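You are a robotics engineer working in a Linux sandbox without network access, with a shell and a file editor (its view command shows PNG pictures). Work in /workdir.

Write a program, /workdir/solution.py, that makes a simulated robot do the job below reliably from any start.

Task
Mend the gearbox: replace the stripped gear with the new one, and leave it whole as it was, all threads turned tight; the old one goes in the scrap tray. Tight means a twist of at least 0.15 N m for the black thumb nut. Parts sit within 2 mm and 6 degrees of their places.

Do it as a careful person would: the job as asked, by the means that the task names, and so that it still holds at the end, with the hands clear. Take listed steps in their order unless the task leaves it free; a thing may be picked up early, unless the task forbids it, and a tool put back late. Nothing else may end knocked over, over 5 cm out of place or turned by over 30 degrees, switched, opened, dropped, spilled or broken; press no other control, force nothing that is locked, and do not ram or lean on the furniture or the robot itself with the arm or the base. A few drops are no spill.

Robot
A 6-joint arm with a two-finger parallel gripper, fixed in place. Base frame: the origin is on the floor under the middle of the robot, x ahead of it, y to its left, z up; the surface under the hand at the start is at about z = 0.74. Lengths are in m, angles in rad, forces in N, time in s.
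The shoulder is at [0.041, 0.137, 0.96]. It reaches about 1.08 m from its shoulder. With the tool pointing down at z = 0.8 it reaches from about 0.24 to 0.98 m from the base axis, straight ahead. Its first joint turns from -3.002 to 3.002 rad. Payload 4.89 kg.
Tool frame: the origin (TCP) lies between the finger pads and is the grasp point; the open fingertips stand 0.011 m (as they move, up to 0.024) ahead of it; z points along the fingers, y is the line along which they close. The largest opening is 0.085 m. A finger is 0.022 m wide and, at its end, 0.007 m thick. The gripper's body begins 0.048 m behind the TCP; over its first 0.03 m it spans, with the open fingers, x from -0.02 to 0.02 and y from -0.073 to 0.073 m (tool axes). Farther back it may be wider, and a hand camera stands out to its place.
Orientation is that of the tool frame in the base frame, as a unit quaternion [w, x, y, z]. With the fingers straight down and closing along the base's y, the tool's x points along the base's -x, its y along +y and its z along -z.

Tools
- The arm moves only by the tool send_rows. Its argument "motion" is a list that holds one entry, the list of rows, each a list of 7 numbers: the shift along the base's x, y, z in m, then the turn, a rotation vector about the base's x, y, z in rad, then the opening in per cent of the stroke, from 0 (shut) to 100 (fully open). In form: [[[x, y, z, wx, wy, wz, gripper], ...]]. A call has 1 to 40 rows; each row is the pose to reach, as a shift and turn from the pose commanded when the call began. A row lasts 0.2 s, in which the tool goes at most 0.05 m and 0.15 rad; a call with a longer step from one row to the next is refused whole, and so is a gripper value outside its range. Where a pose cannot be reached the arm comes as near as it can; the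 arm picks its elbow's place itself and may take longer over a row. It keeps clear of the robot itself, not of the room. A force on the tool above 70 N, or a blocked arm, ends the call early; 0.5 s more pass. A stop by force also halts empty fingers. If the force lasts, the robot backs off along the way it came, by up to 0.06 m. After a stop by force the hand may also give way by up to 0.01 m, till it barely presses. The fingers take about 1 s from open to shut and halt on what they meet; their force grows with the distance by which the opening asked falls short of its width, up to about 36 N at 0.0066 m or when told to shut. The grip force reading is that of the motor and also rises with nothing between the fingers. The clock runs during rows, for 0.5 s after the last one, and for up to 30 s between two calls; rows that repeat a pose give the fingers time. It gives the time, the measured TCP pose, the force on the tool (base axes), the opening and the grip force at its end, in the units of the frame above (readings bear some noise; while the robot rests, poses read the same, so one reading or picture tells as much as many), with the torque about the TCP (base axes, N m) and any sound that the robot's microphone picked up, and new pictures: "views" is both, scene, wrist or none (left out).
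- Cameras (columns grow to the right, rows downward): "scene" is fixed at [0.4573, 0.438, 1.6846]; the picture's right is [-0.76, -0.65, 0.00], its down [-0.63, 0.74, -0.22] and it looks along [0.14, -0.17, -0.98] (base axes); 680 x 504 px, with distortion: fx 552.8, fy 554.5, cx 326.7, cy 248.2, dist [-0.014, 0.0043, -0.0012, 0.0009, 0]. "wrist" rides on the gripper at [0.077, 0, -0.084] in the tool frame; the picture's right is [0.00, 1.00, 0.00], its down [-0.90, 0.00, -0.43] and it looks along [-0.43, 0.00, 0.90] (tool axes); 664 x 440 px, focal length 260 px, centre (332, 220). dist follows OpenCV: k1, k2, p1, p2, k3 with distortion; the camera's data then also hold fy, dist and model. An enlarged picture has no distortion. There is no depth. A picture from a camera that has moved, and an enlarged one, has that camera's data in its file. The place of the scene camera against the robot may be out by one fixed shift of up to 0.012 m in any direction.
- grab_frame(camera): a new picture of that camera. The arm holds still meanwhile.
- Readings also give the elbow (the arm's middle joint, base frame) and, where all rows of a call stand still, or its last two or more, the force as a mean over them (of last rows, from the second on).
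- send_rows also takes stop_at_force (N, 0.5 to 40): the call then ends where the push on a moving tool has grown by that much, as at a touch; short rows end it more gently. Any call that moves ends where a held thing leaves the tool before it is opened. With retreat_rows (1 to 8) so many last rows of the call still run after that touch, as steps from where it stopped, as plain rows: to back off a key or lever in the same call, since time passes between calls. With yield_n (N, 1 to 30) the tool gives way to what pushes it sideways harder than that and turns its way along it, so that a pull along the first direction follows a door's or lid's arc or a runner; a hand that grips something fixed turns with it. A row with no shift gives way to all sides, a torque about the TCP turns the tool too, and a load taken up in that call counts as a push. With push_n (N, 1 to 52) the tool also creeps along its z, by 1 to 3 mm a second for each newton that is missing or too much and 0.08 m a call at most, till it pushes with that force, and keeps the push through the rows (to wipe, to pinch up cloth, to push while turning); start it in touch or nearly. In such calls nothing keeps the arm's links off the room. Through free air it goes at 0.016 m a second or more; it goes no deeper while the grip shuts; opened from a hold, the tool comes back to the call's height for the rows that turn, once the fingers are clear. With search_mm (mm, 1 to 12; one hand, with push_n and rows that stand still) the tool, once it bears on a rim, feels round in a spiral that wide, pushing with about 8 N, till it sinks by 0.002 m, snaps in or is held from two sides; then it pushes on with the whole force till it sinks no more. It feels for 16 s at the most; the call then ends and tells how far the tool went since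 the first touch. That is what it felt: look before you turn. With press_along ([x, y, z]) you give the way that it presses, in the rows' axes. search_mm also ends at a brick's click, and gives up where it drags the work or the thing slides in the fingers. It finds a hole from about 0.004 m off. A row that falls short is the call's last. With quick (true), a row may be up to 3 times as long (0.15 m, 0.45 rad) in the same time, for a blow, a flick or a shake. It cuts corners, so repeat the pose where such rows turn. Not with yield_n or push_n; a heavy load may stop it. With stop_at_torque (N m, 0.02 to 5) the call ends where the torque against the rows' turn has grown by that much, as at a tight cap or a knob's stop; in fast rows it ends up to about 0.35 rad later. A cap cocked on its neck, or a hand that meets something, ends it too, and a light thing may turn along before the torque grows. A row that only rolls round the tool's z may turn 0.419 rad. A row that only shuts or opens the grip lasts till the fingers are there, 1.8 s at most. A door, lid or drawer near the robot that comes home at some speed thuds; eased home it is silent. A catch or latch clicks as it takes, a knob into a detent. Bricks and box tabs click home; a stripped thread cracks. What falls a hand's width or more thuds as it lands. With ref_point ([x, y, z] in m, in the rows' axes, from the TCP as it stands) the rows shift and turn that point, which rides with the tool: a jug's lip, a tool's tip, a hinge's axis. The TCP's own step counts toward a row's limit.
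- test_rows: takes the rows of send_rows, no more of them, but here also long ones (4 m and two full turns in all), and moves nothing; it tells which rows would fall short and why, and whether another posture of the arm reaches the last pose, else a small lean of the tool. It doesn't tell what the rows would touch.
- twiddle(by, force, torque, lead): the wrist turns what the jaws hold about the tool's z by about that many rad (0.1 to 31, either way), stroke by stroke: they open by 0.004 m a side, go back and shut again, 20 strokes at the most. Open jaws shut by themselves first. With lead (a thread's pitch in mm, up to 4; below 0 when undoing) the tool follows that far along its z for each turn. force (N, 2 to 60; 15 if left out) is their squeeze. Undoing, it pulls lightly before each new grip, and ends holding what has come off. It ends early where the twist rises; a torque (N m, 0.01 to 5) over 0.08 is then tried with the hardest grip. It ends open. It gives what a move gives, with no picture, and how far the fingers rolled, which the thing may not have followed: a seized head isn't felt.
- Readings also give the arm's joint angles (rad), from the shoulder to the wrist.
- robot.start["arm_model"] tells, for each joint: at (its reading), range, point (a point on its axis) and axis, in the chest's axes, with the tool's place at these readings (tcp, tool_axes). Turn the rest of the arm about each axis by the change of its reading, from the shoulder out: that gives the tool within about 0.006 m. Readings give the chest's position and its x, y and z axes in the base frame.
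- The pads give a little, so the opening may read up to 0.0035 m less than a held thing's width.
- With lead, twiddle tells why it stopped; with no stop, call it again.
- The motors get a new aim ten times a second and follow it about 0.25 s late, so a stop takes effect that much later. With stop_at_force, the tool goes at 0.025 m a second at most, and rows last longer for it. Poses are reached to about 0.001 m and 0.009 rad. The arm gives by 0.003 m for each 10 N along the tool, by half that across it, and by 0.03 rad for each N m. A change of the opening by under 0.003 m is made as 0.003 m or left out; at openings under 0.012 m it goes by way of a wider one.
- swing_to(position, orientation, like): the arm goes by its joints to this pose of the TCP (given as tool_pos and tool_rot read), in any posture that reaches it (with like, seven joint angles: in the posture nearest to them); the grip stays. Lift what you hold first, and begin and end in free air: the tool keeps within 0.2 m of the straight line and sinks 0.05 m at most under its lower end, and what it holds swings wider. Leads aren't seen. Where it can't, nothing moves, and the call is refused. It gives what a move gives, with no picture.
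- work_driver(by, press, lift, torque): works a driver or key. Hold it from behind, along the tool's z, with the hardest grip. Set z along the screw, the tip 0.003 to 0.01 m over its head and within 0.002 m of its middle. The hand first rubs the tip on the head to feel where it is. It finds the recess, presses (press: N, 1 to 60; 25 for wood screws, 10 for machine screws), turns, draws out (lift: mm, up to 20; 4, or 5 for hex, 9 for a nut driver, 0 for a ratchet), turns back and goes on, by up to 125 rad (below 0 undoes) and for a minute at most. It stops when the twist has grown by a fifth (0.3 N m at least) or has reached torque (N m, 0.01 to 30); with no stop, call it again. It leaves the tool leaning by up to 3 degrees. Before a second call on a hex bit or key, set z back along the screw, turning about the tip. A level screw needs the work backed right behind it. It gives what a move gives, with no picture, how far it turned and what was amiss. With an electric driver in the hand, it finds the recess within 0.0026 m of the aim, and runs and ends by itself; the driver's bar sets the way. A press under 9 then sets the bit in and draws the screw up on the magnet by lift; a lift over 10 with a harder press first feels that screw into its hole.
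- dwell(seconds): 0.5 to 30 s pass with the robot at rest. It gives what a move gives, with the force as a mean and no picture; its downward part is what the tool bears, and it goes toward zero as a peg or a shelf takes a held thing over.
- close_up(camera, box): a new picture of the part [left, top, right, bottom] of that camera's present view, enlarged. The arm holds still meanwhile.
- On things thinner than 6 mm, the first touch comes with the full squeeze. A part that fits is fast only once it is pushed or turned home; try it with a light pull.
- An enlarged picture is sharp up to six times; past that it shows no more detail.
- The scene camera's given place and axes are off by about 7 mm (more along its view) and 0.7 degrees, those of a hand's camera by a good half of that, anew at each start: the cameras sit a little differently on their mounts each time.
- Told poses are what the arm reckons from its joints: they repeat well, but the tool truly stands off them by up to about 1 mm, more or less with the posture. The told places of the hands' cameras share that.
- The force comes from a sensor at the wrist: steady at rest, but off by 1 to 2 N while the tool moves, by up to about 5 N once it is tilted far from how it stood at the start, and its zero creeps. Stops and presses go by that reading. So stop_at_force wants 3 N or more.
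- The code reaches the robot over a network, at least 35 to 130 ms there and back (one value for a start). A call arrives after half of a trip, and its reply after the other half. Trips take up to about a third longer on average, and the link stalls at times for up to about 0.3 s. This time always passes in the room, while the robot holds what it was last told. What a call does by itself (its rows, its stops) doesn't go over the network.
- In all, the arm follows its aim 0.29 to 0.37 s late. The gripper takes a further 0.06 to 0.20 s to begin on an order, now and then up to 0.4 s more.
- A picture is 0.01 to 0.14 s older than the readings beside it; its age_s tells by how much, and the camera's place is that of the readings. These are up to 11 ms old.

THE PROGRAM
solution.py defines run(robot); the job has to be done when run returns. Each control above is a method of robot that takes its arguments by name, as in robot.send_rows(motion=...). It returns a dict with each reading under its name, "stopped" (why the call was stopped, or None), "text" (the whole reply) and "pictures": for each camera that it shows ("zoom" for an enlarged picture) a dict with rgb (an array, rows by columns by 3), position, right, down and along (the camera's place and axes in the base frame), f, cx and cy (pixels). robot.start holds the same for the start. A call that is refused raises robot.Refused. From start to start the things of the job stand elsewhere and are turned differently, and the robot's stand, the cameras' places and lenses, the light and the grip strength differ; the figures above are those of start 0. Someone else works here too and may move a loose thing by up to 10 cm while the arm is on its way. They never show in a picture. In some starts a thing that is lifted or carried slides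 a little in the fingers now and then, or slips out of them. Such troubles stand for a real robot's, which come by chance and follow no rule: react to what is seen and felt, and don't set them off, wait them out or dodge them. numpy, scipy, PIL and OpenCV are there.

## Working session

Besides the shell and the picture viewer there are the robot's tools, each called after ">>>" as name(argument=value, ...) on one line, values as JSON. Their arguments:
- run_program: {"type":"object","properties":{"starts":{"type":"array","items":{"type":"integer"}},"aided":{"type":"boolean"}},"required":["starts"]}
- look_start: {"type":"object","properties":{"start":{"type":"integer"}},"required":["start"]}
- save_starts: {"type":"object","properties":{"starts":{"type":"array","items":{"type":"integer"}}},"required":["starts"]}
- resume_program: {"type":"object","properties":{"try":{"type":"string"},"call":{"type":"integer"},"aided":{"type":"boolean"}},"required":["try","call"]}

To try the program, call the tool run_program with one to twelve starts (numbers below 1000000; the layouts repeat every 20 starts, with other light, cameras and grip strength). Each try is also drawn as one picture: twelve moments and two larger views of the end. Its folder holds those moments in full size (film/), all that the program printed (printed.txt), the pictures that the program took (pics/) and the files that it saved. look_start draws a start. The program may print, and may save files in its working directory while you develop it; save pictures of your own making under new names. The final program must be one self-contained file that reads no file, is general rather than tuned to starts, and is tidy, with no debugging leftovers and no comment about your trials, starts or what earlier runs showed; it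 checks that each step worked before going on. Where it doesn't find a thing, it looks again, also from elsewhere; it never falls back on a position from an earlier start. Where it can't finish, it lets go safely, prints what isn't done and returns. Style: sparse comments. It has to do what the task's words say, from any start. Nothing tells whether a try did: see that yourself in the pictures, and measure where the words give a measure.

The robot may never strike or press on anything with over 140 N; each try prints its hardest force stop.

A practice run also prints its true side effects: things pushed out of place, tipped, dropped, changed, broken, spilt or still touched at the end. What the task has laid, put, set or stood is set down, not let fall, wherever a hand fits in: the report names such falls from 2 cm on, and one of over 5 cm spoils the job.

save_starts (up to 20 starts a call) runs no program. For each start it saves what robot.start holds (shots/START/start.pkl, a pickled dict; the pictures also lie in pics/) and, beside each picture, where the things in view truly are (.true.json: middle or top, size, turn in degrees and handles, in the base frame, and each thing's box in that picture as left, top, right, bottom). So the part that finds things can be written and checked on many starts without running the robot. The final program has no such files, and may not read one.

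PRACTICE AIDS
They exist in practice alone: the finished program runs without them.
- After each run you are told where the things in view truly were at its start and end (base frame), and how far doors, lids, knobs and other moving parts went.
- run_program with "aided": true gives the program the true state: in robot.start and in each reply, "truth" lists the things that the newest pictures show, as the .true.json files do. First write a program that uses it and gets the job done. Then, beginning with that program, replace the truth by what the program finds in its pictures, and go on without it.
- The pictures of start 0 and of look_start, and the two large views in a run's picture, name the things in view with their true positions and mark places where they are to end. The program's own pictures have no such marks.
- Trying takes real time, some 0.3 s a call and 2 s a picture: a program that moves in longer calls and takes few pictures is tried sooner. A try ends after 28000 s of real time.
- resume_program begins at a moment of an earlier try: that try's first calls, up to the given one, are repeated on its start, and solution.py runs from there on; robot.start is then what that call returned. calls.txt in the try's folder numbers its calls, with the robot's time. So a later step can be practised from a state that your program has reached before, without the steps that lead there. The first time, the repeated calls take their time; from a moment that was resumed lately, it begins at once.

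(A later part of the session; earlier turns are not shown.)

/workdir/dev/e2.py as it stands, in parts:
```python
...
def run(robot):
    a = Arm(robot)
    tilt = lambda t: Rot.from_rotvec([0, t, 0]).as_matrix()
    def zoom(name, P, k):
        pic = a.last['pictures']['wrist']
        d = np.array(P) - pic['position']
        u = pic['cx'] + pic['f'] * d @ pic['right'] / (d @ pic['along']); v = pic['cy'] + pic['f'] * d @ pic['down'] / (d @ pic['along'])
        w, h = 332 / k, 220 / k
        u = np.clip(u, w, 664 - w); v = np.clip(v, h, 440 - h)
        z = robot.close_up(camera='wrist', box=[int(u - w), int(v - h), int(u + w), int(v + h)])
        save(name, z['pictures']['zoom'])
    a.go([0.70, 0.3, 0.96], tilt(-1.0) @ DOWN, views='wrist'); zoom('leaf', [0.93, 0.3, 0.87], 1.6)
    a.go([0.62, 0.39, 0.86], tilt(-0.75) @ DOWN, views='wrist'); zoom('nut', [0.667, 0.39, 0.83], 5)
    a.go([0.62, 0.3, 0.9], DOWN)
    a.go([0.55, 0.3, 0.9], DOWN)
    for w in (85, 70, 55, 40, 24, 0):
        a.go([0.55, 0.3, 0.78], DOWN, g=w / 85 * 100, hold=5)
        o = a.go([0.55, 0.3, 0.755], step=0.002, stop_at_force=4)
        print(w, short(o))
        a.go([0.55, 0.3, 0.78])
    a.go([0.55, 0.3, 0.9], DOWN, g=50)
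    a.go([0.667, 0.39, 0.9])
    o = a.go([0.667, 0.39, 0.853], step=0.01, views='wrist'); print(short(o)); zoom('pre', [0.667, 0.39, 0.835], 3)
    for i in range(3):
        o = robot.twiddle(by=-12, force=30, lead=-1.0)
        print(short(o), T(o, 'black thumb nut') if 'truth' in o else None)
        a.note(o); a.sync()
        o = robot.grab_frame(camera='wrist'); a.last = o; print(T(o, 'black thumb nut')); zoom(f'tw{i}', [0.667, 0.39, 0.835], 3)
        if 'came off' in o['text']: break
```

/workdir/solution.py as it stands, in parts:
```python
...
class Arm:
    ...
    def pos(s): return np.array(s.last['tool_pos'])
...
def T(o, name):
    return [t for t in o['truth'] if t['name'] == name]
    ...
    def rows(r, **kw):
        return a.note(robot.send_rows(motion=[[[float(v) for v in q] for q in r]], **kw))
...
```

```bash
cd /workdir/runs; sed 's/black thumb //g; s/gearbox //g' 010*/printed.txt | cut -c1-1200; grep wall 011*/printed.txt
```

```text
wall 1798174742.7590415
zero [0.01, 0.3, 0.46] [0.0, -0.04, 0.01]
(8.8, [0.6665, 0.3901, 0.854], [-1.0, 1.3, 0.6], [0.0, 0.03, 0.03], 0.0248, False, [])
loosen -0.04; loosen 0.01; loosen -0.02; loosen 0.01; loosen 0.0; loosen 0.02; loosen -0.01; loosen -0.01; 
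turn 0 (18.4, [0.6663, 0.3903, 0.8548], [-1.3, 1.1, 0.3], [0.07, -0.01, 0.01], 0.0248, False, []) -2.749
turn 1 (26.1, [0.6664, 0.3906, 0.8559], [-1.4, 2.7, 0.5], [-0.06, 0.0, 0.02], 0.0245, False, []) -2.749
turn 2 (34.0, [0.6664, 0.3903, 0.8564], [-2.9, 2.0, 0.4], [0.09, -0.13, -0.02], 0.024, False, []) -2.747
turn 3 (42.1, [0.6669, 0.3904, 0.8571], [-1.6, 3.3, 0.4], [-0.16, -0.05, -0.02], 0.024, False, []) -2.747
turn 4 (50.1, [0.6664, 0.3905, 0.8579], [-1.8, 2.3, 0.7], [-0.04, 0.01, 0.0], 0.024, False, []) -2.745
  pull [0.6664, 0.3905, 0.8579] [-0.4, 3.79, -5.44] [('nut', [0.667, 0.39, 0.838], 68.0, 0), ('nut', [0.667, 0.21, 0.834], -90.0, 0), ('frame', [0.667, 0.3, 0.794], -90.0, 0)]
turn 5 (60.8, [0.6664, 0.3902, 0.8589], [-2.4, 3.1, 0.2], [0.07, 0.06, -0.02], 0.0245, False, []) -2.749
  pull [0.6664, 0.3902, 0.859] [-0.31, 3.25, -5.68] [('nut', [0.667, 0.39, 0.839], 29.0, 0), ('nut', [0.667, 0.21, 0.834], -90.0, 0), ('frame', [0.667, 0.3, 0.793], -90.0, 0)]
turn 6 (71.2, [0.6666, 0.3903, 0.8598], [0.3, 0.5, 0.2], [-0.08, 0.03, 0.02], 0.0248, False, []) -2.747
  pull [0.6666, 0.3901, 0.8631] [-0.19, 0.3, 0.05] [('nut', [0.667, 0.39, 0.843], -10.0, 0), ('nut', [0.667, 0.21, 0.834], -90.0, 0), ('frame', [0.667, 0.3, 0.793], -90.0, 0)]
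(74.6, [0.6667, 0.3904, 0.8787], [0.1, 0.4, -0.1], [-0.06, -0.01, -0.01], 0.0248, False, []) [('nut', [0.667, 0.39, 0.859], -10.0, 0), ('nut', [0.667, 0.21, 0.834], -90.0, 0), ('frame', [0.667, 0.3, 0.793], -90.0, 0)]
down (77.5, [0.6667, 0.3901, 0.8596], [-0.4, 0.7, 1.0], [-0.11, -0.09, 0.02], 0.0245, True, []) [('nut', [0.667, 0.39, 0.84], -9.0, 0), ('nut', [0.667, 0.21, 0.834], -90.0, 0), ('frame', [0.667, 0.3, 0.793], -90.0, 0)]
[('nut', [0.667, 0.39, 0.84], -9.0, 0), ('nut', [0.667, 0.21, 0.834], -90.0, 0), ('frame', [0.667, 0.3, 0.793], -90.0, 0)]
(80.0, [0.6667, 0.3901, 0.8597], [-0.2, 0.3, 1.0], [-0.07, -0.05, 0.0], 0.0245, False, [])
on 0 (84.4, [0.6667, 0.39, 0.8588], [0.1, 0.4, 3.9], [-0.02, -0.04, 0.04], 0.0245, False, []) 2.847 [('nut', [0.667, 0.39, 0.839], 32.0, 0)]
on 1 (93.4, [0.6666, 0.39, 0.8579], [-0.7, 1.1, 0.5], [-0.11, -0.09, 0.02], 0.0245, False, []) 2.787 [('nut', [0.667, 0.39, 0.838], 73.0, 0)]
on 2 (101.5, [0.6666, 0.3901, 0.8565], [-0.2, 0.5, 0.2], [-0.03, -0.01, 0.03], 0.024, False, []) 2.791 [('nut', [0.667, 0.39, 0.837], 113.0, 0)]
on 3 (110.1, [0.6668, 0.3901, 0.8558], [0.3, 0.3, 0.5], [-0.03, 0.04, 0.03], 0.024, False, []) 2.791 [('nut', [0.667, 0.39, 0.836], 152.0, 0)]
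on 4 (118.3, [0.6665, 0.3902, 0.8549], [-0.5, 0.1, 0.3], [0.01, -0.05, 0.06], 0.024, False, []) 2.791 [('nut', [0.667, 0.39, 0.835], -170.0, 0)]
on 5 (126.3, [0.6668, 0.3902, 0.8539], [0.2, 0.4, 0.5], [0.0, -0.01, 0.03], 0.0245, False, []) 2.789 [('nut', [0.667, 0.39, 0.835], -130.0, 0)]
on 6 (134.1, [0.6671, 0.3905, 0.8524], [-0.3, 0.6, 0.4], [-0.11, -0.1, -0.21], 0.0236, True, []) 1.578 [('nut', [0.667, 0.39, 0.834], -33.0, 0)]
[('nut', [0.667, 0.39, 0.834], -32.0, 0), ('nut', [0.667, 0.21, 0.834], -90.0, 0), ('frame', [0.667, 0.3, 0.793], -90.0, 0)]
tight 0.33 [] [('frame', [0.667, 0.3, 0.793], -90.0, 0)]; tight 0.4 [] ; tight 0.45 [] ; tight 0.22 [] ; tight 0.23 [] ; tight 0.03 [] ; tight 0.03 [] [('frame', [0.667, 0.3, 0.794], -90.0, 0)]; tight 0.37 [] ; tight 0.44 [] ; tight 0.3 [] ; tight 0.19 [] ; tight 0.07 [] ; tight 0.22 [] [('frame', [0.667, 0.3, 0.794], -90.0, 0)]; tight 0.48 [] ; tight 0.37 [] ; tight 0.2 [] ; tight 0.14 [] ; tight 0.06 [] ; tight 0.41 [] [('frame', [0.667, 0.299, 0.794], -90.0, 0)]; tight 0.37 [] ; tight 0.25 [] ; tight 0.15 [] ; tight -0.02 [] ; tight 0.22 [] ; tight 0.42 [] [('frame', [0.667, 0.3, 0.793], -91.0, 0)]; [('nut', [0.668, 0.39, 0.834], -53.0, 0), ('nut', [0.667, 0.21, 0.834], -91.0, 0), ('frame', [0.667, 0.3, 0.793], -91.0, 0)]
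wall 1798175022.7581947
wall 1798174742.69394
zero [-0.42, -0.49, -0.03] [0.11, -0.07, 0.01]
(9.0, [0.6669, 0.39, 0.8535], [-0.6, -0.8, 0.8], [0.07, 0.01, 0.0], 0.0248, False, [])
loosen -0.02; loosen 0.0; loosen 0.0; loosen 0.0; loosen 0.01; loosen 0.01; loosen 0.01; loosen -0.02; 
turn 0 (19.2, [0.6669, 0.3903, 0.8542], [-0.7, -1.0, -0.1], [0.13, -0.07, 0.0], 0.0248, False, []) -2.745
turn 1 (27.4, [0.6666, 0.3903, 0.8552], [0.2, -1.7, 0.0], [0.08, -0.05, -0.01], 0.0244, False, []) -2.747
turn 2 (35.5, [0.667, 0.3904, 0.856], [-0.2, -0.3, -0.7], [-0.04, -0.08, 0.0], 0.024, False, []) -2.747
turn 3 (43.3, [0.6669, 0.3902, 0.8571], [0.1, -1.3, 0.4], [0.12, -0.01, -0.02], 0.0236, False, []) -2.744
turn 4 (51.5, [0.6668, 0.3903, 0.8584], [-0.1, -0.8, 0.0], [0.09, -0.03, -0.02], 0.024, False, []) -2.747
  pull [0.6668, 0.3903, 0.8584] [0.16, -0.68, -7.84] [('nut', [0.667, 0.39, 0.838], 68.0, 0), ('nut', [0.667, 0.21, 0.834], -90.0, 0), ('frame', [0.667, 0.3, 0.793], -90.0, 0)]
turn 5 (62.3, [0.6666, 0.3904, 0.8588], [-0.5, -0.1, -0.3], [0.06, -0.02, -0.01], 0.0244, False, []) -2.745
  pull [0.6666, 0.3903, 0.8589] [0.13, -0.49, -8.49] [('nut', [0.667, 0.39, 0.839], 28.0, 0), ('nut', [0.667, 0.21, 0.834], -90.0, 0), ('frame', [0.667, 0.3, 0.794], -90.0, 0)]
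turn 6 (73.0, [0.6666, 0.3901, 0.86], [-0.8, -0.5, -0.3], [0.07, -0.1, 0.03], 0.0248, False, []) -2.744
  pull [0.6668, 0.3904, 0.863] [-0.26, -0.37, -0.43] [('nut', [0.667, 0.39, 0.843], -11.0, 0), ('nut', [0.667, 0.21, 0.834], -90.0, 0), ('frame', [0.667, 0.3, 0.793], -90.0, 0)]
(76.5, [0.6668, 0.3902, 0.8788], [-0.7, -0.1, 0.0], [0.01, -0.1, 0.02], 0.0248, False, []) [('nut', [0.667, 0.39, 0.859], -11.0, 0), ('nut', [0.667, 0.21, 0.834], -90.0, 0), ('frame', [0.667, 0.3, 0.793], -90.0, 0)]
down (79.5, [0.6666, 0.3903, 0.86], [-0.1, 0.3, 0.5], [0.0, -0.07, 0.03], 0.0248, True, []) [('nut', [0.666, 0.39, 0.84], -11.0, 0), ('nut', [0.667, 0.21, 0.834], -90.0, 0), ('frame', [0.667, 0.3, 0.793], -90.0, 0)]
[('nut', [0.666, 0.39, 0.84], -11.0, 0), ('nut', [0.667, 0.21, 0.834], -90.0, 0), ('frame', [0.667, 0.3, 0.793], -90.0, 0)]
(82.5, [0.6666, 0.3903, 0.8601], [-0.6, 0.0, 0.0], [0.0, -0.1, 0.01], 0.0248, False, [])
on 0 (85.8, [0.6665, 0.3903, 0.8592], [-1.6, -0.1, -0.2], [0.09, -0.22, 0.04], 0.0248, False, []) 2.841 [('nut', [0.666, 0.39, 0.839], 29.0, 0)]
on 1 (94.3, [0.6668, 0.3903, 0.8581], [-0.7, -0.6, -0.1], [0.08, -0.08, 0.01], 0.0244, False, []) 2.793 [('nut', [0.666, 0.39, 0.838], 70.0, 0)]
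on 2 (102.4, [0.6669, 0.3904, 0.8573], [-0.6, -0.5, -0.8], [0.04, -0.1, 0.05], 0.024, False, []) 2.789 [('nut', [0.666, 0.39, 0.837], 110.0, 0)]
on 3 (110.5, [0.667, 0.3904, 0.8559], [0.1, -0.5, 0.1], [0.06, -0.04, 0.03], 0.0236, False, []) 2.791 [('nut', [0.666, 0.39, 0.836], 150.0, 0)]
on 4 (118.6, [0.6665, 0.3899, 0.8551], [-1.2, -0.1, -0.3], [0.2, -0.06, 0.02], 0.024, False, []) 2.789 [('nut', [0.666, 0.39, 0.835], -171.0, 0)]
on 5 (126.7, [0.6668, 0.3905, 0.8545], [-1.3, -0.7, -0.6], [0.08, -0.16, 0.04], 0.0244, False, []) 2.791 [('nut', [0.666, 0.39, 0.835], -131.0, 0)]
on 6 (134.3, [0.6667, 0.3903, 0.8531], [0.1, 0.3, -1.0], [-0.04, -0.03, -0.17], 0.0236, True, []) 1.552 [('nut', [0.666, 0.39, 0.834], -30.0, 0)]
[('nut', [0.666, 0.39, 0.834], -29.0, 0), ('nut', [0.667, 0.21, 0.834], -90.0, 0), ('frame', [0.667, 0.3, 0.793], -90.0, 0)]
tight 0.27 [] [('frame', [0.667, 0.3, 0.793], -90.0, 0)]; tight 0.35 [] ; tight 0.47 [] ; tight 0.45 [] ; tight 0.32 [] ; tight 0.12 [] ; tight 0.14 [] [('frame', [0.667, 0.3, 0.793], -90.0, 0)]; tight 0.22 [] ; tight 0.53 [] ; tight 0.42 [] ; tight 0.3 [] ; tight 0.19 [] ; tight 0.09 [] [('frame', [0.667, 0.3, 0.793], -90.0, 0)]; tight 0.35 [] ; tight 0.41 [] ; tight 0.31 [] ; tight 0.21 [] ; tight 0.14 [] ; tight 0.31 [] [('frame', [0.667, 0.3, 0.793], -90.0, 0)]; tight 0.46 [] ; tight 0.36 [] ; tight 0.26 [] ; tight 0.11 [] ; tight 0.16 [] ; tight 0.48 [] [('frame', [0.667, 0.3, 0.793], -90.0, 0)]; [('nut', [0.667, 0.39, 0.834], -55.0, 0), ('nut', [0.667, 0.21, 0.834], -90.0, 0), ('frame', [0.667, 0.3, 0.793], -90.0, 0)]
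wall 1798175030.0969641grep: 011*/printed.txt: No such file or directory
```

```bash
mkdir -p /workdir/src; cd /workdir; cat > src/a_arm.py <<'EOF'
"""Replaces the stripped gear of the gearbox and puts the gearbox together again."""
from dataclasses import dataclass, field

import cv2
import numpy as np
from scipy import ndimage
from scipy.optimize import least_squares
from scipy.spatial.transform import Rotation

UP = np.array([0.0, 0.0, 1.0])
TOOL_DOWN = np.diag([-1.0, 1.0, -1.0])
STROKE = 0.085
WRIST_RANGE = 2.8


class Failed(Exception):
    """A step did not work out."""


class Slipped(Failed):
    """The held part has left the fingers."""


def turn(vector):
    return Rotation.from_rotvec(vector).as_matrix()


def spin(angle):
    return turn(UP * angle)


def wrap(angle, period=2 * np.pi):
    return (angle + period / 2) % period - period / 2


def heading(vector):
    return np.arctan2(vector[1], vector[0])


def level(point, z):
    return np.array([point[0], point[1], z])


def gap(a, b):
    return float(np.hypot(a[0] - b[0], a[1] - b[1]))


def tip_reach(width):
    """How far the fingertips stand ahead of the TCP at this opening."""
    return float(np.interp(width, [0, 0.024, 0.04, 0.055, 0.07, 0.085],
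                           [0.024, 0.0238, 0.0223, 0.02, 0.0161, 0.0108]))


@dataclass
class Pose:
    pos: np.ndarray
    rot: np.ndarray

    @classmethod
    def flat(cls, pos, yaw=0.0):
        return cls(np.array(pos, float), spin(yaw))

    @classmethod
    def down(cls, pos, yaw):
        """The tool pointing down, its x axis (the camera's side) heading along yaw."""
        return cls(np.array(pos, float), spin(yaw + np.pi) @ TOOL_DOWN)

    @property
    def yaw(self):
        return heading(self.rot[:, 0])

    @property
    def tilt(self):
        return float(np.arccos(np.clip(self.rot[2, 2], -1, 1)))

    def __call__(self, points):
        return np.asarray(points, float) @ self.rot.T + self.pos

    def __mul__(self, other):
        return Pose(self(other.pos), self.rot @ other.rot)

    def inverse(self):
        return Pose(-self.pos @ self.rot, self.rot.T)

    def at(self, z):
        return Pose(level(self.pos, z), self.rot)

    def nudged(self, step):
        """Shifted by step[:3] and turned about its origin by step[3:], in the parent's axes."""
        return Pose(self.pos + step[:3], turn(step[3:]) @ self.rot)


class Arm:
    """Moves the tool to absolute poses and keeps track of the pose last commanded."""

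    def __init__(self, robot):
        self.robot = robot
        self.reply = robot.start
        self.aim = self.pose
        self.opening = min(self.width, STROKE)
        self.loaded = False

    @property
    def pose(self):
        w, x, y, z = self.reply['tool_rot']
        return Pose(np.array(self.reply['tool_pos']), Rotation.from_quat([x, y, z, w]).as_matrix())

    @property
    def width(self):
        return self.reply['grip_width']

    @property
    def wrist(self):
        return self.reply['joint angles'][-1]

    @property
    def force(self):
        return np.array(self.reply.get('mean force') or self.reply['contact_force'])

    @property
    def twist(self):
        return self.reply['wrist_torque'][2]

    def wrist_for(self, pose):
        """The wrist angle that the arm would take at this pose."""
        swing = wrap(heading(pose.pos) - heading(self.aim.pos))
        return wrap(self.wrist + swing - (pose.yaw - self.aim.yaw))

    def send(self, rows, **options):
        """Runs rows of (shift, turn, opening) and tells whether they were stopped early."""
        motion = [[float(v) for v in (*shift, *rotation, min(100, 100 * width / STROKE))]
                  for shift, rotation, width in rows]
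        self.reply = self.robot.send_rows(motion=[motion], **options)
        shift, rotation, self.opening = rows[-1]
        stopped = bool(self.reply['stopped'])
        if stopped or 'push_n' in options:
            self.aim = self.pose
        else:
            self.aim = self.aim.nudged(np.r_[shift, rotation])
        if self.loaded and self.width < 0.012:
            self.loaded = False
            raise Slipped('the part slipped out of the fingers')
        return stopped

    def go(self, pose, width=None, step=0.04, wrist=None, rest=0, **options):
        """A straight move, turning whichever way round the wrist allows."""
        width = self.opening if width is None else width
        quick = not self.loaded and not options and step >= 0.04
        shift = pose.pos - self.aim.pos
        swing = wrap(heading(pose.pos) - heading(self.aim.pos))
        roll = self.wrist + swing - (self.wrist_for(pose) if wrist is None else wrist)
        rotation = Rotation.from_matrix(pose.rot @ self.aim.rot.T).as_rotvec()
        if abs(roll - rotation[2]) > np.pi:
            rotation *= 1 - 2 * np.pi / np.linalg.norm(rotation)
        angle = np.linalg.norm(rotation)
        count = int(max(1, np.ceil(np.linalg.norm(shift) / step), np.ceil(angle / (0.4 if quick else 0.145))))
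        if quick and angle > 0.145 * count:
            options = {'quick': True}
        if count + rest > 40:
            middle = self.aim.nudged(np.r_[shift, rotation] / 2)
            return self.go(middle, width, step, **options) or self.go(pose, width, step, wrist, rest, **options)
        shares = [min(1, (k + 1) / count) for k in range(count + rest)]
        stopped = self.send([(shift * s, rotation * s, width) for s in shares], **options)
        if not stopped and np.linalg.norm(self.force) < 4:
            slack = Rotation.from_matrix(self.pose.rot @ self.aim.rot.T).as_rotvec()
            self.aim = self.aim.nudged(0.25 * np.r_[self.pose.pos - self.aim.pos, slack])
        return stopped

    def fingers(self, width):
        if width > 0:
            self.loaded = False
        self.send([(np.zeros(3), np.zeros(3), width)])
EOF
cat > dev/c1.py <<'EOF'

import pickle
def run(robot):
    arm = Arm(robot)
    things = {t['name']: t for t in robot.start['truth']}
    bar = things['top bar']
    F = Pose.flat(level(bar['centre'], 0.749), np.radians(bar['yaw']))
    out = {'truth': robot.start['truth']}
    def shot(name, box=None):
        o = robot.close_up(camera='wrist', box=box) if box else robot.grab_frame(camera='wrist')
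        out[name] = dict(o['pictures']['zoom' if box else 'wrist'], tool_pos=o['tool_pos'], tool_rot=o['tool_rot'])
        out['truth_' + name] = o['truth']
        print(name, np.round((np.array(o['tool_pos']) - tgt.pos) * 1e3, 1), arm.wrist, arm.reply['stopped'])
    tgt = Pose.down(F([0, 0.04, 0.28]), F.yaw - np.pi / 2); arm.go(tgt, 0.085); shot('over')
    for k, (d, u, v) in enumerate([(-np.pi / 2, 0, 0.055), (0, -0.03, 0), (np.pi / 2, 0, -0.055), (np.pi, 0.03, 0)]):
        tgt = Pose.down(F([u, v, 0.131]), F.yaw + d)
        if abs(arm.wrist_for(tgt)) > WRIST_RANGE: tgt = Pose.down(F([u, v, 0.131]), F.yaw + d - 0.5)
        arm.go(tgt)
        shot(f'cal{k}', [116, 0, 548, 286] if k % 2 else [126, 0, 538, 273])
    g = things['new gear']
    tgt = Pose.down(level(g['centre'], 0.88), F.yaw - np.pi / 2); arm.go(tgt)
    tgt = Pose.down(level(g['centre'], 0.83), F.yaw - np.pi / 2); arm.go(tgt); shot('new', [221, 130, 443, 277])
    pickle.dump(out, open('data.pkl', 'wb'))
EOF
cat src/a_arm.py dev/c1.py > solution.py
```

```text
(no output)
```

>>> run_program(starts=[1,8,9,3,15,10], aided=true)

```text
start 1: the program crashed; ended at 2 s after 2 calls; force stops 0; side effects: none; picture: runs/011_start1/film.png
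truly, at the start (base frame, m): new gear middle [0.678, 0.177, 0.757], turned -164.0 degrees; blue gear middle [0.617, 0.39, 0.806], turned -90.0 degrees; red drum gear middle [0.617, 0.354, 0.813], turned -90.0 degrees; top bar middle [0.617, 0.4, 0.824], turned -90.0 degrees; black thumb nut middle [0.617, 0.49, 0.834], turned -90.0 degrees; black thumb nut middle [0.617, 0.31, 0.834], turned -90.0 degrees; stripped gear middle [0.618, 0.427, 0.799], turned -90.0 degrees; scrap top [0.642, 0.645, 0.753], turned -90.0 degrees; motor pinion middle [0.617, 0.463, 0.794], turned to -0.0 degrees (shut 0.0, open 360.0); gearbox frame middle [0.617, 0.4, 0.793], turned -90.0 degrees; gearbox project board middle [0.632, 0.4, 0.75], turned -90.0 degrees
truly, at the end (base frame, m): new gear middle [0.678, 0.177, 0.757], turned -164.0 degrees; blue gear middle [0.617, 0.39, 0.806], turned -90.0 degrees; red drum gear middle [0.617, 0.354, 0.813], turned -90.0 degrees; top bar middle [0.617, 0.4, 0.824], turned -90.0 degrees; black thumb nut middle [0.617, 0.49, 0.834], turned -90.0 degrees; black thumb nut middle [0.617, 0.31, 0.834], turned -90.0 degrees; stripped gear middle [0.618, 0.427, 0.799], turned -90.0 degrees; scrap top [0.642, 0.645, 0.753], turned -90.0 degrees; motor pinion middle [0.617, 0.463, 0.794], turned to -0.0 degrees (shut 0.0, open 360.0); gearbox frame middle [0.617, 0.4, 0.793], turned -90.0 degrees; gearbox project board middle [0.632, 0.4, 0.75], turned -90.0 degrees; gearbox leaflet middle [0.9, 0.4, 0.873], turned -90.0 degrees; scrap tray middle [0.642, 0.645, 0.759], turned -90.0 degrees
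truly, parts that move: motor pinion turns from 0 (shut) to 360 (open) degrees: -0 at the start, -0 to -0 on the way, -0 at the end
Traceback (most recent call last):
  File "solution.py", line 186, in run
    tgt = Pose.down(F([0, 0.04, 0.28]), F.yaw - np.pi / 2); arm.go(tgt, 0.085); shot('over')
                                                                                ~~~~^^^^^^^^
  File "solution.py", line 183, in shot
    out[name] = dict(o['pictures']['zoom' if box else 'wrist'], tool_pos=o['tool_pos'], tool_rot=o['tool_rot'])
                                                                         ~^^^^^^^^^^^^
KeyError: 'tool_pos'

start 8: the program crashed; ended at 4 s after 2 calls; force stops 0; side effects: none; picture: runs/011_start8/film.png
truly, at the start (base frame, m): new gear middle [0.713, 0.282, 0.757], turned 95.0 degrees; blue gear middle [0.717, 0.44, 0.806], turned -90.0 degrees; red drum gear middle [0.717, 0.403, 0.813], turned -90.0 degrees; top bar middle [0.717, 0.45, 0.824], turned -90.0 degrees; black thumb nut middle [0.717, 0.54, 0.834], turned -90.0 degrees; black thumb nut middle [0.717, 0.36, 0.834], turned -90.0 degrees; stripped gear middle [0.718, 0.476, 0.799], turned -90.0 degrees; scrap top [0.742, 0.695, 0.753], turned -90.0 degrees; teal club t-shirt middle [0.719, -0.081, 0.772], its own corners (two of the hem, then the upper outer ends) [[0.715, -0.002, 0.741], [0.723, -0.074, 0.741], [0.621, -0.13, 0.741], [0.796, -0.026, 0.741]], the middle of its top edge [0.697, -0.165, 0.745], 20% lying open
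truly, at the end (base frame, m): new gear middle [0.713, 0.282, 0.757], turned 95.0 degrees; blue gear middle [0.717, 0.44, 0.806], turned -90.0 degrees; red drum gear middle [0.717, 0.403, 0.813], turned -90.0 degrees; top bar middle [0.717, 0.45, 0.824], turned -90.0 degrees; black thumb nut middle [0.717, 0.54, 0.834], turned -90.0 degrees; black thumb nut middle [0.717, 0.36, 0.834], turned -90.0 degrees; stripped gear middle [0.718, 0.476, 0.799], turned -90.0 degrees; scrap top [0.742, 0.695, 0.753], turned -90.0 degrees; gearbox frame middle [0.717, 0.45, 0.793], turned -90.0 degrees; gearbox project board middle [0.732, 0.45, 0.75], turned -90.0 degrees; gearbox leaflet middle [1.0, 0.45, 0.873], turned -90.0 degrees; scrap tray middle [0.742, 0.695, 0.759], turned -90.0 degrees
truly, parts that move: motor pinion turns from 0 (shut) to 360 (open) degrees: -0 at the start, -0 to -0 on the way, -0 at the end
Traceback (most recent call last):
  File "solution.py", line 186, in run
    tgt = Pose.down(F([0, 0.04, 0.28]), F.yaw - np.pi / 2); arm.go(tgt, 0.085); shot('over')
                                                                                ~~~~^^^^^^^^
  File "solution.py", line 183, in shot
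    out[name] = dict(o['pictures']['zoom' if box else 'wrist'], tool_pos=o['tool_pos'], tool_rot=o['tool_rot'])
                                                                         ~^^^^^^^^^^^^
KeyError: 'tool_pos'

start 9: the program crashed; ended at 2 s after 2 calls; force stops 0; side effects: none; picture: runs/011_start9/film.png
truly, at the start (base frame, m): new gear middle [0.458, 0.466, 0.757], turned 167.0 degrees; blue gear middle [0.302, 0.641, 0.806], turned -45.0 degrees; red drum gear middle [0.328, 0.616, 0.813], turned -45.0 degrees; top bar middle [0.295, 0.648, 0.824], turned -45.0 degrees; black thumb nut middle [0.231, 0.712, 0.834], turned -45.0 degrees; black thumb nut middle [0.359, 0.585, 0.834], turned -45.0 degrees; stripped gear middle [0.277, 0.668, 0.799], turned -45.0 degrees; scrap top [0.139, 0.839, 0.753], turned -45.0 degrees; gearbox frame middle [0.295, 0.648, 0.793], turned -45.0 degrees; motor pinion middle [0.25, 0.693, 0.794], turned to -0.0 degrees (shut 0.0, open 360.0); gearbox project board middle [0.305, 0.659, 0.75], turned -45.0 degrees; teal club t-shirt middle [0.672, 0.275, 0.772], its own corners (two of the hem, then the upper outer ends) [[0.613, 0.327, 0.741], [0.67, 0.282, 0.741], [0.637, 0.17, 0.741], [0.688, 0.368, 0.741]], the middle of its top edge [0.715, 0.199, 0.745], 20% lying open
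truly, at the end (base frame, m): new gear middle [0.458, 0.466, 0.757], turned 167.0 degrees; blue gear middle [0.302, 0.641, 0.806], turned -45.0 degrees; red drum gear middle [0.328, 0.616, 0.813], turned -45.0 degrees; top bar middle [0.295, 0.648, 0.824], turned -45.0 degrees; black thumb nut middle [0.231, 0.712, 0.834], turned -45.0 degrees; black thumb nut middle [0.359, 0.585, 0.834], turned -45.0 degrees; stripped gear middle [0.277, 0.668, 0.799], turned -45.0 degrees; scrap top [0.139, 0.839, 0.753], turned -45.0 degrees; motor pinion middle [0.25, 0.693, 0.794], turned to -0.0 degrees (shut 0.0, open 360.0); gearbox frame middle [0.295, 0.648, 0.793], turned -45.0 degrees; gearbox project board middle [0.305, 0.659, 0.75], turned -45.0 degrees; gearbox leaflet middle [0.494, 0.86, 0.873], turned -44.0 degrees; scrap tray middle [0.139, 0.839, 0.759], turned -45.0 degrees
truly, parts that move: motor pinion turns from 0 (shut) to 360 (open) degrees: -0 at the start, -0 to -0 on the way, -0 at the end
Traceback (most recent call last):
  File "solution.py", line 186, in run
    tgt = Pose.down(F([0, 0.04, 0.28]), F.yaw - np.pi / 2); arm.go(tgt, 0.085); shot('over')
                                                                                ~~~~^^^^^^^^
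  File "solution.py", line 183, in shot
    out[name] = dict(o['pictures']['zoom' if box else 'wrist'], tool_pos=o['tool_pos'], tool_rot=o['tool_rot'])
                                                                         ~^^^^^^^^^^^^
KeyError: 'tool_pos'

start 3: the program crashed; ended at 2 s after 2 calls; force stops 0; side effects: none; picture: runs/011_start3/film.png
truly, at the start (base frame, m): new gear middle [0.617, 0.191, 0.757], turned -30.0 degrees; blue gear middle [0.617, 0.34, 0.806], turned -90.0 degrees; red drum gear middle [0.617, 0.303, 0.813], turned -90.0 degrees; top bar middle [0.617, 0.35, 0.824], turned -90.0 degrees; black thumb nut middle [0.617, 0.44, 0.834], turned -90.0 degrees; black thumb nut middle [0.617, 0.26, 0.834], turned -90.0 degrees; stripped gear middle [0.618, 0.376, 0.799], turned -90.0 degrees; scrap top [0.644, 0.536, 0.753], turned -158.0 degrees; gearbox frame middle [0.617, 0.35, 0.793], turned -90.0 degrees; motor pinion middle [0.617, 0.413, 0.794], turned to -0.0 degrees (shut 0.0, open 360.0); gearbox project board middle [0.632, 0.35, 0.75], turned -90.0 degrees
truly, at the end (base frame, m): new gear middle [0.617, 0.191, 0.757], turned -30.0 degrees; blue gear middle [0.617, 0.34, 0.806], turned -90.0 degrees; red drum gear middle [0.617, 0.303, 0.813], turned -90.0 degrees; top bar middle [0.617, 0.35, 0.824], turned -90.0 degrees; black thumb nut middle [0.617, 0.44, 0.834], turned -90.0 degrees; black thumb nut middle [0.617, 0.26, 0.834], turned -90.0 degrees; stripped gear middle [0.618, 0.376, 0.799], turned -90.0 degrees; scrap top [0.644, 0.536, 0.753], turned -158.0 degrees; motor pinion middle [0.617, 0.413, 0.794], turned to -0.0 degrees (shut 0.0, open 360.0); gearbox frame middle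 [0.617, 0.35, 0.793], turned -90.0 degrees; gearbox project board middle [0.632, 0.35, 0.75], turned -90.0 degrees; gearbox leaflet middle [0.9, 0.35, 0.873], turned -90.0 degrees; scrap tray middle [0.644, 0.536, 0.759], turned -158.0 degrees
truly, parts that move: motor pinion turns from 0 (shut) to 360 (open) degrees: -0 at the start, -0 to -0 on the way, -0 at the end
Traceback (most recent call last):
  File "solution.py", line 186, in run
    tgt = Pose.down(F([0, 0.04, 0.28]), F.yaw - np.pi / 2); arm.go(tgt, 0.085); shot('over')
                                                                                ~~~~^^^^^^^^
  File "solution.py", line 183, in shot
    out[name] = dict(o['pictures']['zoom' if box else 'wrist'], tool_pos=o['tool_pos'], tool_rot=o['tool_rot'])
                                                                         ~^^^^^^^^^^^^
KeyError: 'tool_pos'

start 15: the program crashed; ended at 3 s after 2 calls; force stops 0; side effects: none; picture: runs/011_start15/film.png
truly, at the start (base frame, m): new gear middle [0.657, 0.219, 0.757], turned -64.0 degrees; blue gear middle [0.617, 0.49, 0.806], turned -90.0 degrees; red drum gear middle [0.617, 0.454, 0.813], turned -90.0 degrees; top bar middle [0.617, 0.5, 0.824], turned -90.0 degrees; black thumb nut middle [0.617, 0.59, 0.834], turned -90.0 degrees; black thumb nut middle [0.617, 0.41, 0.834], turned -90.0 degrees; stripped gear middle [0.618, 0.527, 0.799], turned -90.0 degrees; scrap top [0.578, 0.681, 0.753], turned -11.0 degrees
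truly, at the end (base frame, m): new gear middle [0.657, 0.219, 0.757], turned -64.0 degrees; blue gear middle [0.617, 0.49, 0.806], turned -90.0 degrees; red drum gear middle [0.617, 0.454, 0.813], turned -90.0 degrees; top bar middle [0.617, 0.5, 0.824], turned -90.0 degrees; black thumb nut middle [0.617, 0.59, 0.834], turned -90.0 degrees; black thumb nut middle [0.617, 0.41, 0.834], turned -90.0 degrees; stripped gear middle [0.618, 0.527, 0.799], turned -90.0 degrees; scrap top [0.578, 0.681, 0.753], turned -11.0 degrees; motor pinion middle [0.617, 0.563, 0.794], turned to -0.0 degrees (shut 0.0, open 360.0); gearbox frame middle [0.617, 0.5, 0.793], turned -90.0 degrees; gearbox project board middle [0.632, 0.5, 0.75], turned -90.0 degrees; gearbox leaflet middle [0.907, 0.484, 0.873], turned -92.0 degrees; scrap tray middle [0.578, 0.681, 0.759], turned -11.0 degrees
truly, parts that move: motor pinion turns from 0 (shut) to 360 (open) degrees: -0 at the start, -0 to -0 on the way, -0 at the end
Traceback (most recent call last):
  File "solution.py", line 186, in run
    tgt = Pose.down(F([0, 0.04, 0.28]), F.yaw - np.pi / 2); arm.go(tgt, 0.085); shot('over')
                                                                                ~~~~^^^^^^^^
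  File "solution.py", line 183, in shot
    out[name] = dict(o['pictures']['zoom' if box else 'wrist'], tool_pos=o['tool_pos'], tool_rot=o['tool_rot'])
                                                                         ~^^^^^^^^^^^^
KeyError: 'tool_pos'

start 10: the program crashed; ended at 2 s after 2 calls; force stops 0; side effects: none; picture: runs/011_start10/film.png
truly, at the start (base frame, m): new gear middle [0.683, 0.198, 0.757], turned 141.0 degrees; blue gear middle [0.667, 0.39, 0.806], turned -90.0 degrees; red drum gear middle [0.667, 0.353, 0.813], turned -90.0 degrees; top bar middle [0.667, 0.4, 0.824], turned -90.0 degrees; black thumb nut middle [0.667, 0.49, 0.834], turned -90.0 degrees; black thumb nut middle [0.667, 0.31, 0.834], turned -90.0 degrees; stripped gear middle [0.668, 0.426, 0.799], turned -90.0 degrees; scrap top [0.68, 0.582, 0.753], turned 5.0 degrees; motor pinion middle [0.667, 0.463, 0.794], turned to -0.0 degrees (shut 0.0, open 360.0); gearbox frame middle [0.667, 0.4, 0.793], turned -90.0 degrees; gearbox project board middle [0.682, 0.4, 0.75], turned -90.0 degrees; scrap tray middle [0.68, 0.582, 0.759], turned 5.0 degrees
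truly, at the end (base frame, m): new gear middle [0.683, 0.198, 0.757], turned 141.0 degrees; blue gear middle [0.667, 0.39, 0.806], turned -90.0 degrees; red drum gear middle [0.667, 0.353, 0.813], turned -90.0 degrees; top bar middle [0.667, 0.4, 0.824], turned -90.0 degrees; black thumb nut middle [0.667, 0.49, 0.834], turned -90.0 degrees; black thumb nut middle [0.667, 0.31, 0.834], turned -90.0 degrees; stripped gear middle [0.668, 0.426, 0.799], turned -90.0 degrees; scrap top [0.68, 0.582, 0.753], turned 5.0 degrees; gearbox frame middle [0.667, 0.4, 0.793], turned -90.0 degrees; gearbox project board middle [0.682, 0.4, 0.75], turned -90.0 degrees; gearbox leaflet middle [0.958, 0.47, 0.873], turned -91.0 degrees; scrap tray middle [0.68, 0.582, 0.759], turned 5.0 degrees
truly, parts that move: motor pinion turns from 0 (shut) to 360 (open) degrees: -0 at the start, -0 to -0 on the way, -0 at the end
Traceback (most recent call last):
  File "solution.py", line 186, in run
    tgt = Pose.down(F([0, 0.04, 0.28]), F.yaw - np.pi / 2); arm.go(tgt, 0.085); shot('over')
                                                                                ~~~~^^^^^^^^
  File "solution.py", line 183, in shot
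    out[name] = dict(o['pictures']['zoom' if box else 'wrist'], tool_pos=o['tool_pos'], tool_rot=o['tool_rot'])
                                                                         ~^^^^^^^^^^^^
KeyError: 'tool_pos'
```

```bash
cd /workdir; cat > /tmp/v.py <<'EOF'
import pickle,glob,cv2,numpy as np
rows=[]
for s in (8,9,10):
    d=pickle.load(open(f'runs/011_start{s}/data.pkl','rb'))
    rows.append([d[k]['rgb'][...,::-1] for k in ('over','cal0','cal1')])
cv2.imwrite('/tmp/m.png',np.vstack([np.hstack(r) for r in rows]))
EOF
python3 /tmp/v.py
```

```text
Traceback (most recent call last):
  File "/tmp/v.py", line 4, in <module>
    d=pickle.load(open(f'runs/011_start{s}/data.pkl','rb'))
                  ~~~~^^^^^^^^^^^^^^^^^^^^^^^^^^^^^^^^^^^^
FileNotFoundError: [Errno 2] No such file or directory: 'runs/011_start8/data.pkl'
```

View /tmp/m.png

```text
The path /tmp/m.png does not exist. Please provide a valid path.
```

```bash
cd /workdir; cat > /tmp/v2.py <<'EOF'
import pickle,numpy as np,sys
sys.path.insert(0,'src')
from a_arm import *
for s in range(0,20,3):
    d=pickle.load(open(f'shots/{s}/start.pkl','rb'))
    w,x,y,z=d['tool_rot']; T=Pose(np.array(d['tool_pos']),Rotation.from_quat([x,y,z,w]).as_matrix())
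    p=d['pictures']['wrist']; C=Pose(p['position'],np.c_[p['right'],p['down'],p['along']])
    M=T.inverse()*C
    print(s,M.pos.round(4),M.rot[:,2].round(4),M.rot[:,0].round(4),p['f'],p['cx'],p['cy'],list(p.keys())[7:])
EOF
python3 /tmp/v2.py; sed -i "s/tool_pos=o\['tool_pos'\], tool_rot=o\['tool_rot'\]/tool_pos=arm.reply['tool_pos'], tool_rot=arm.reply['tool_rot']/; s/np.array(o\['tool_pos'\])/arm.pose.pos/; s/o\['truth'\]/o.get('truth')/" dev/c1.py; cat src/a_arm.py dev/c1.py > solution.py
```

```text
0 [ 0.0761  0.0013 -0.0847] [-4.297e-01  8.000e-04  9.029e-01] [-9.0e-04  1.0e+00 -1.4e-03] 260.4 332.0 220.0 ['age_s', 'rgb']
3 [ 0.0772  0.0011 -0.0848] [-4.314e-01 -6.000e-04  9.021e-01] [-1.5e-03  1.0e+00 -1.0e-04] 260.4 332.0 220.0 ['age_s', 'rgb']
6 [ 0.076   0.0015 -0.0847] [-4.306e-01  2.000e-04  9.026e-01] [6.e-04 1.e+00 1.e-04] 260.4 332.0 220.0 ['age_s', 'rgb']
9 [ 0.0782  0.0005 -0.0846] [-4.308e-01  2.000e-04  9.024e-01] [-5.e-04  1.e+00 -4.e-04] 260.4 332.0 220.0 ['age_s', 'rgb']
12 [ 0.0752 -0.0004 -0.085 ] [-4.297e-01  5.000e-04  9.029e-01] [-2.e-04  1.e+00 -6.e-04] 260.4 332.0 220.0 ['age_s', 'rgb']
15 [ 0.0763  0.0016 -0.0849] [-4.301e-01 -6.000e-04  9.028e-01] [-4.e-04  1.e+00  5.e-04] 260.4 332.0 220.0 ['age_s', 'rgb']
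18 [ 0.0763 -0.0013 -0.0848] [-0.4302 -0.0011  0.9027] [-1.3e-03  1.0e+00  6.0e-04] 260.4 332.0 220.0 ['age_s', 'rgb']
```

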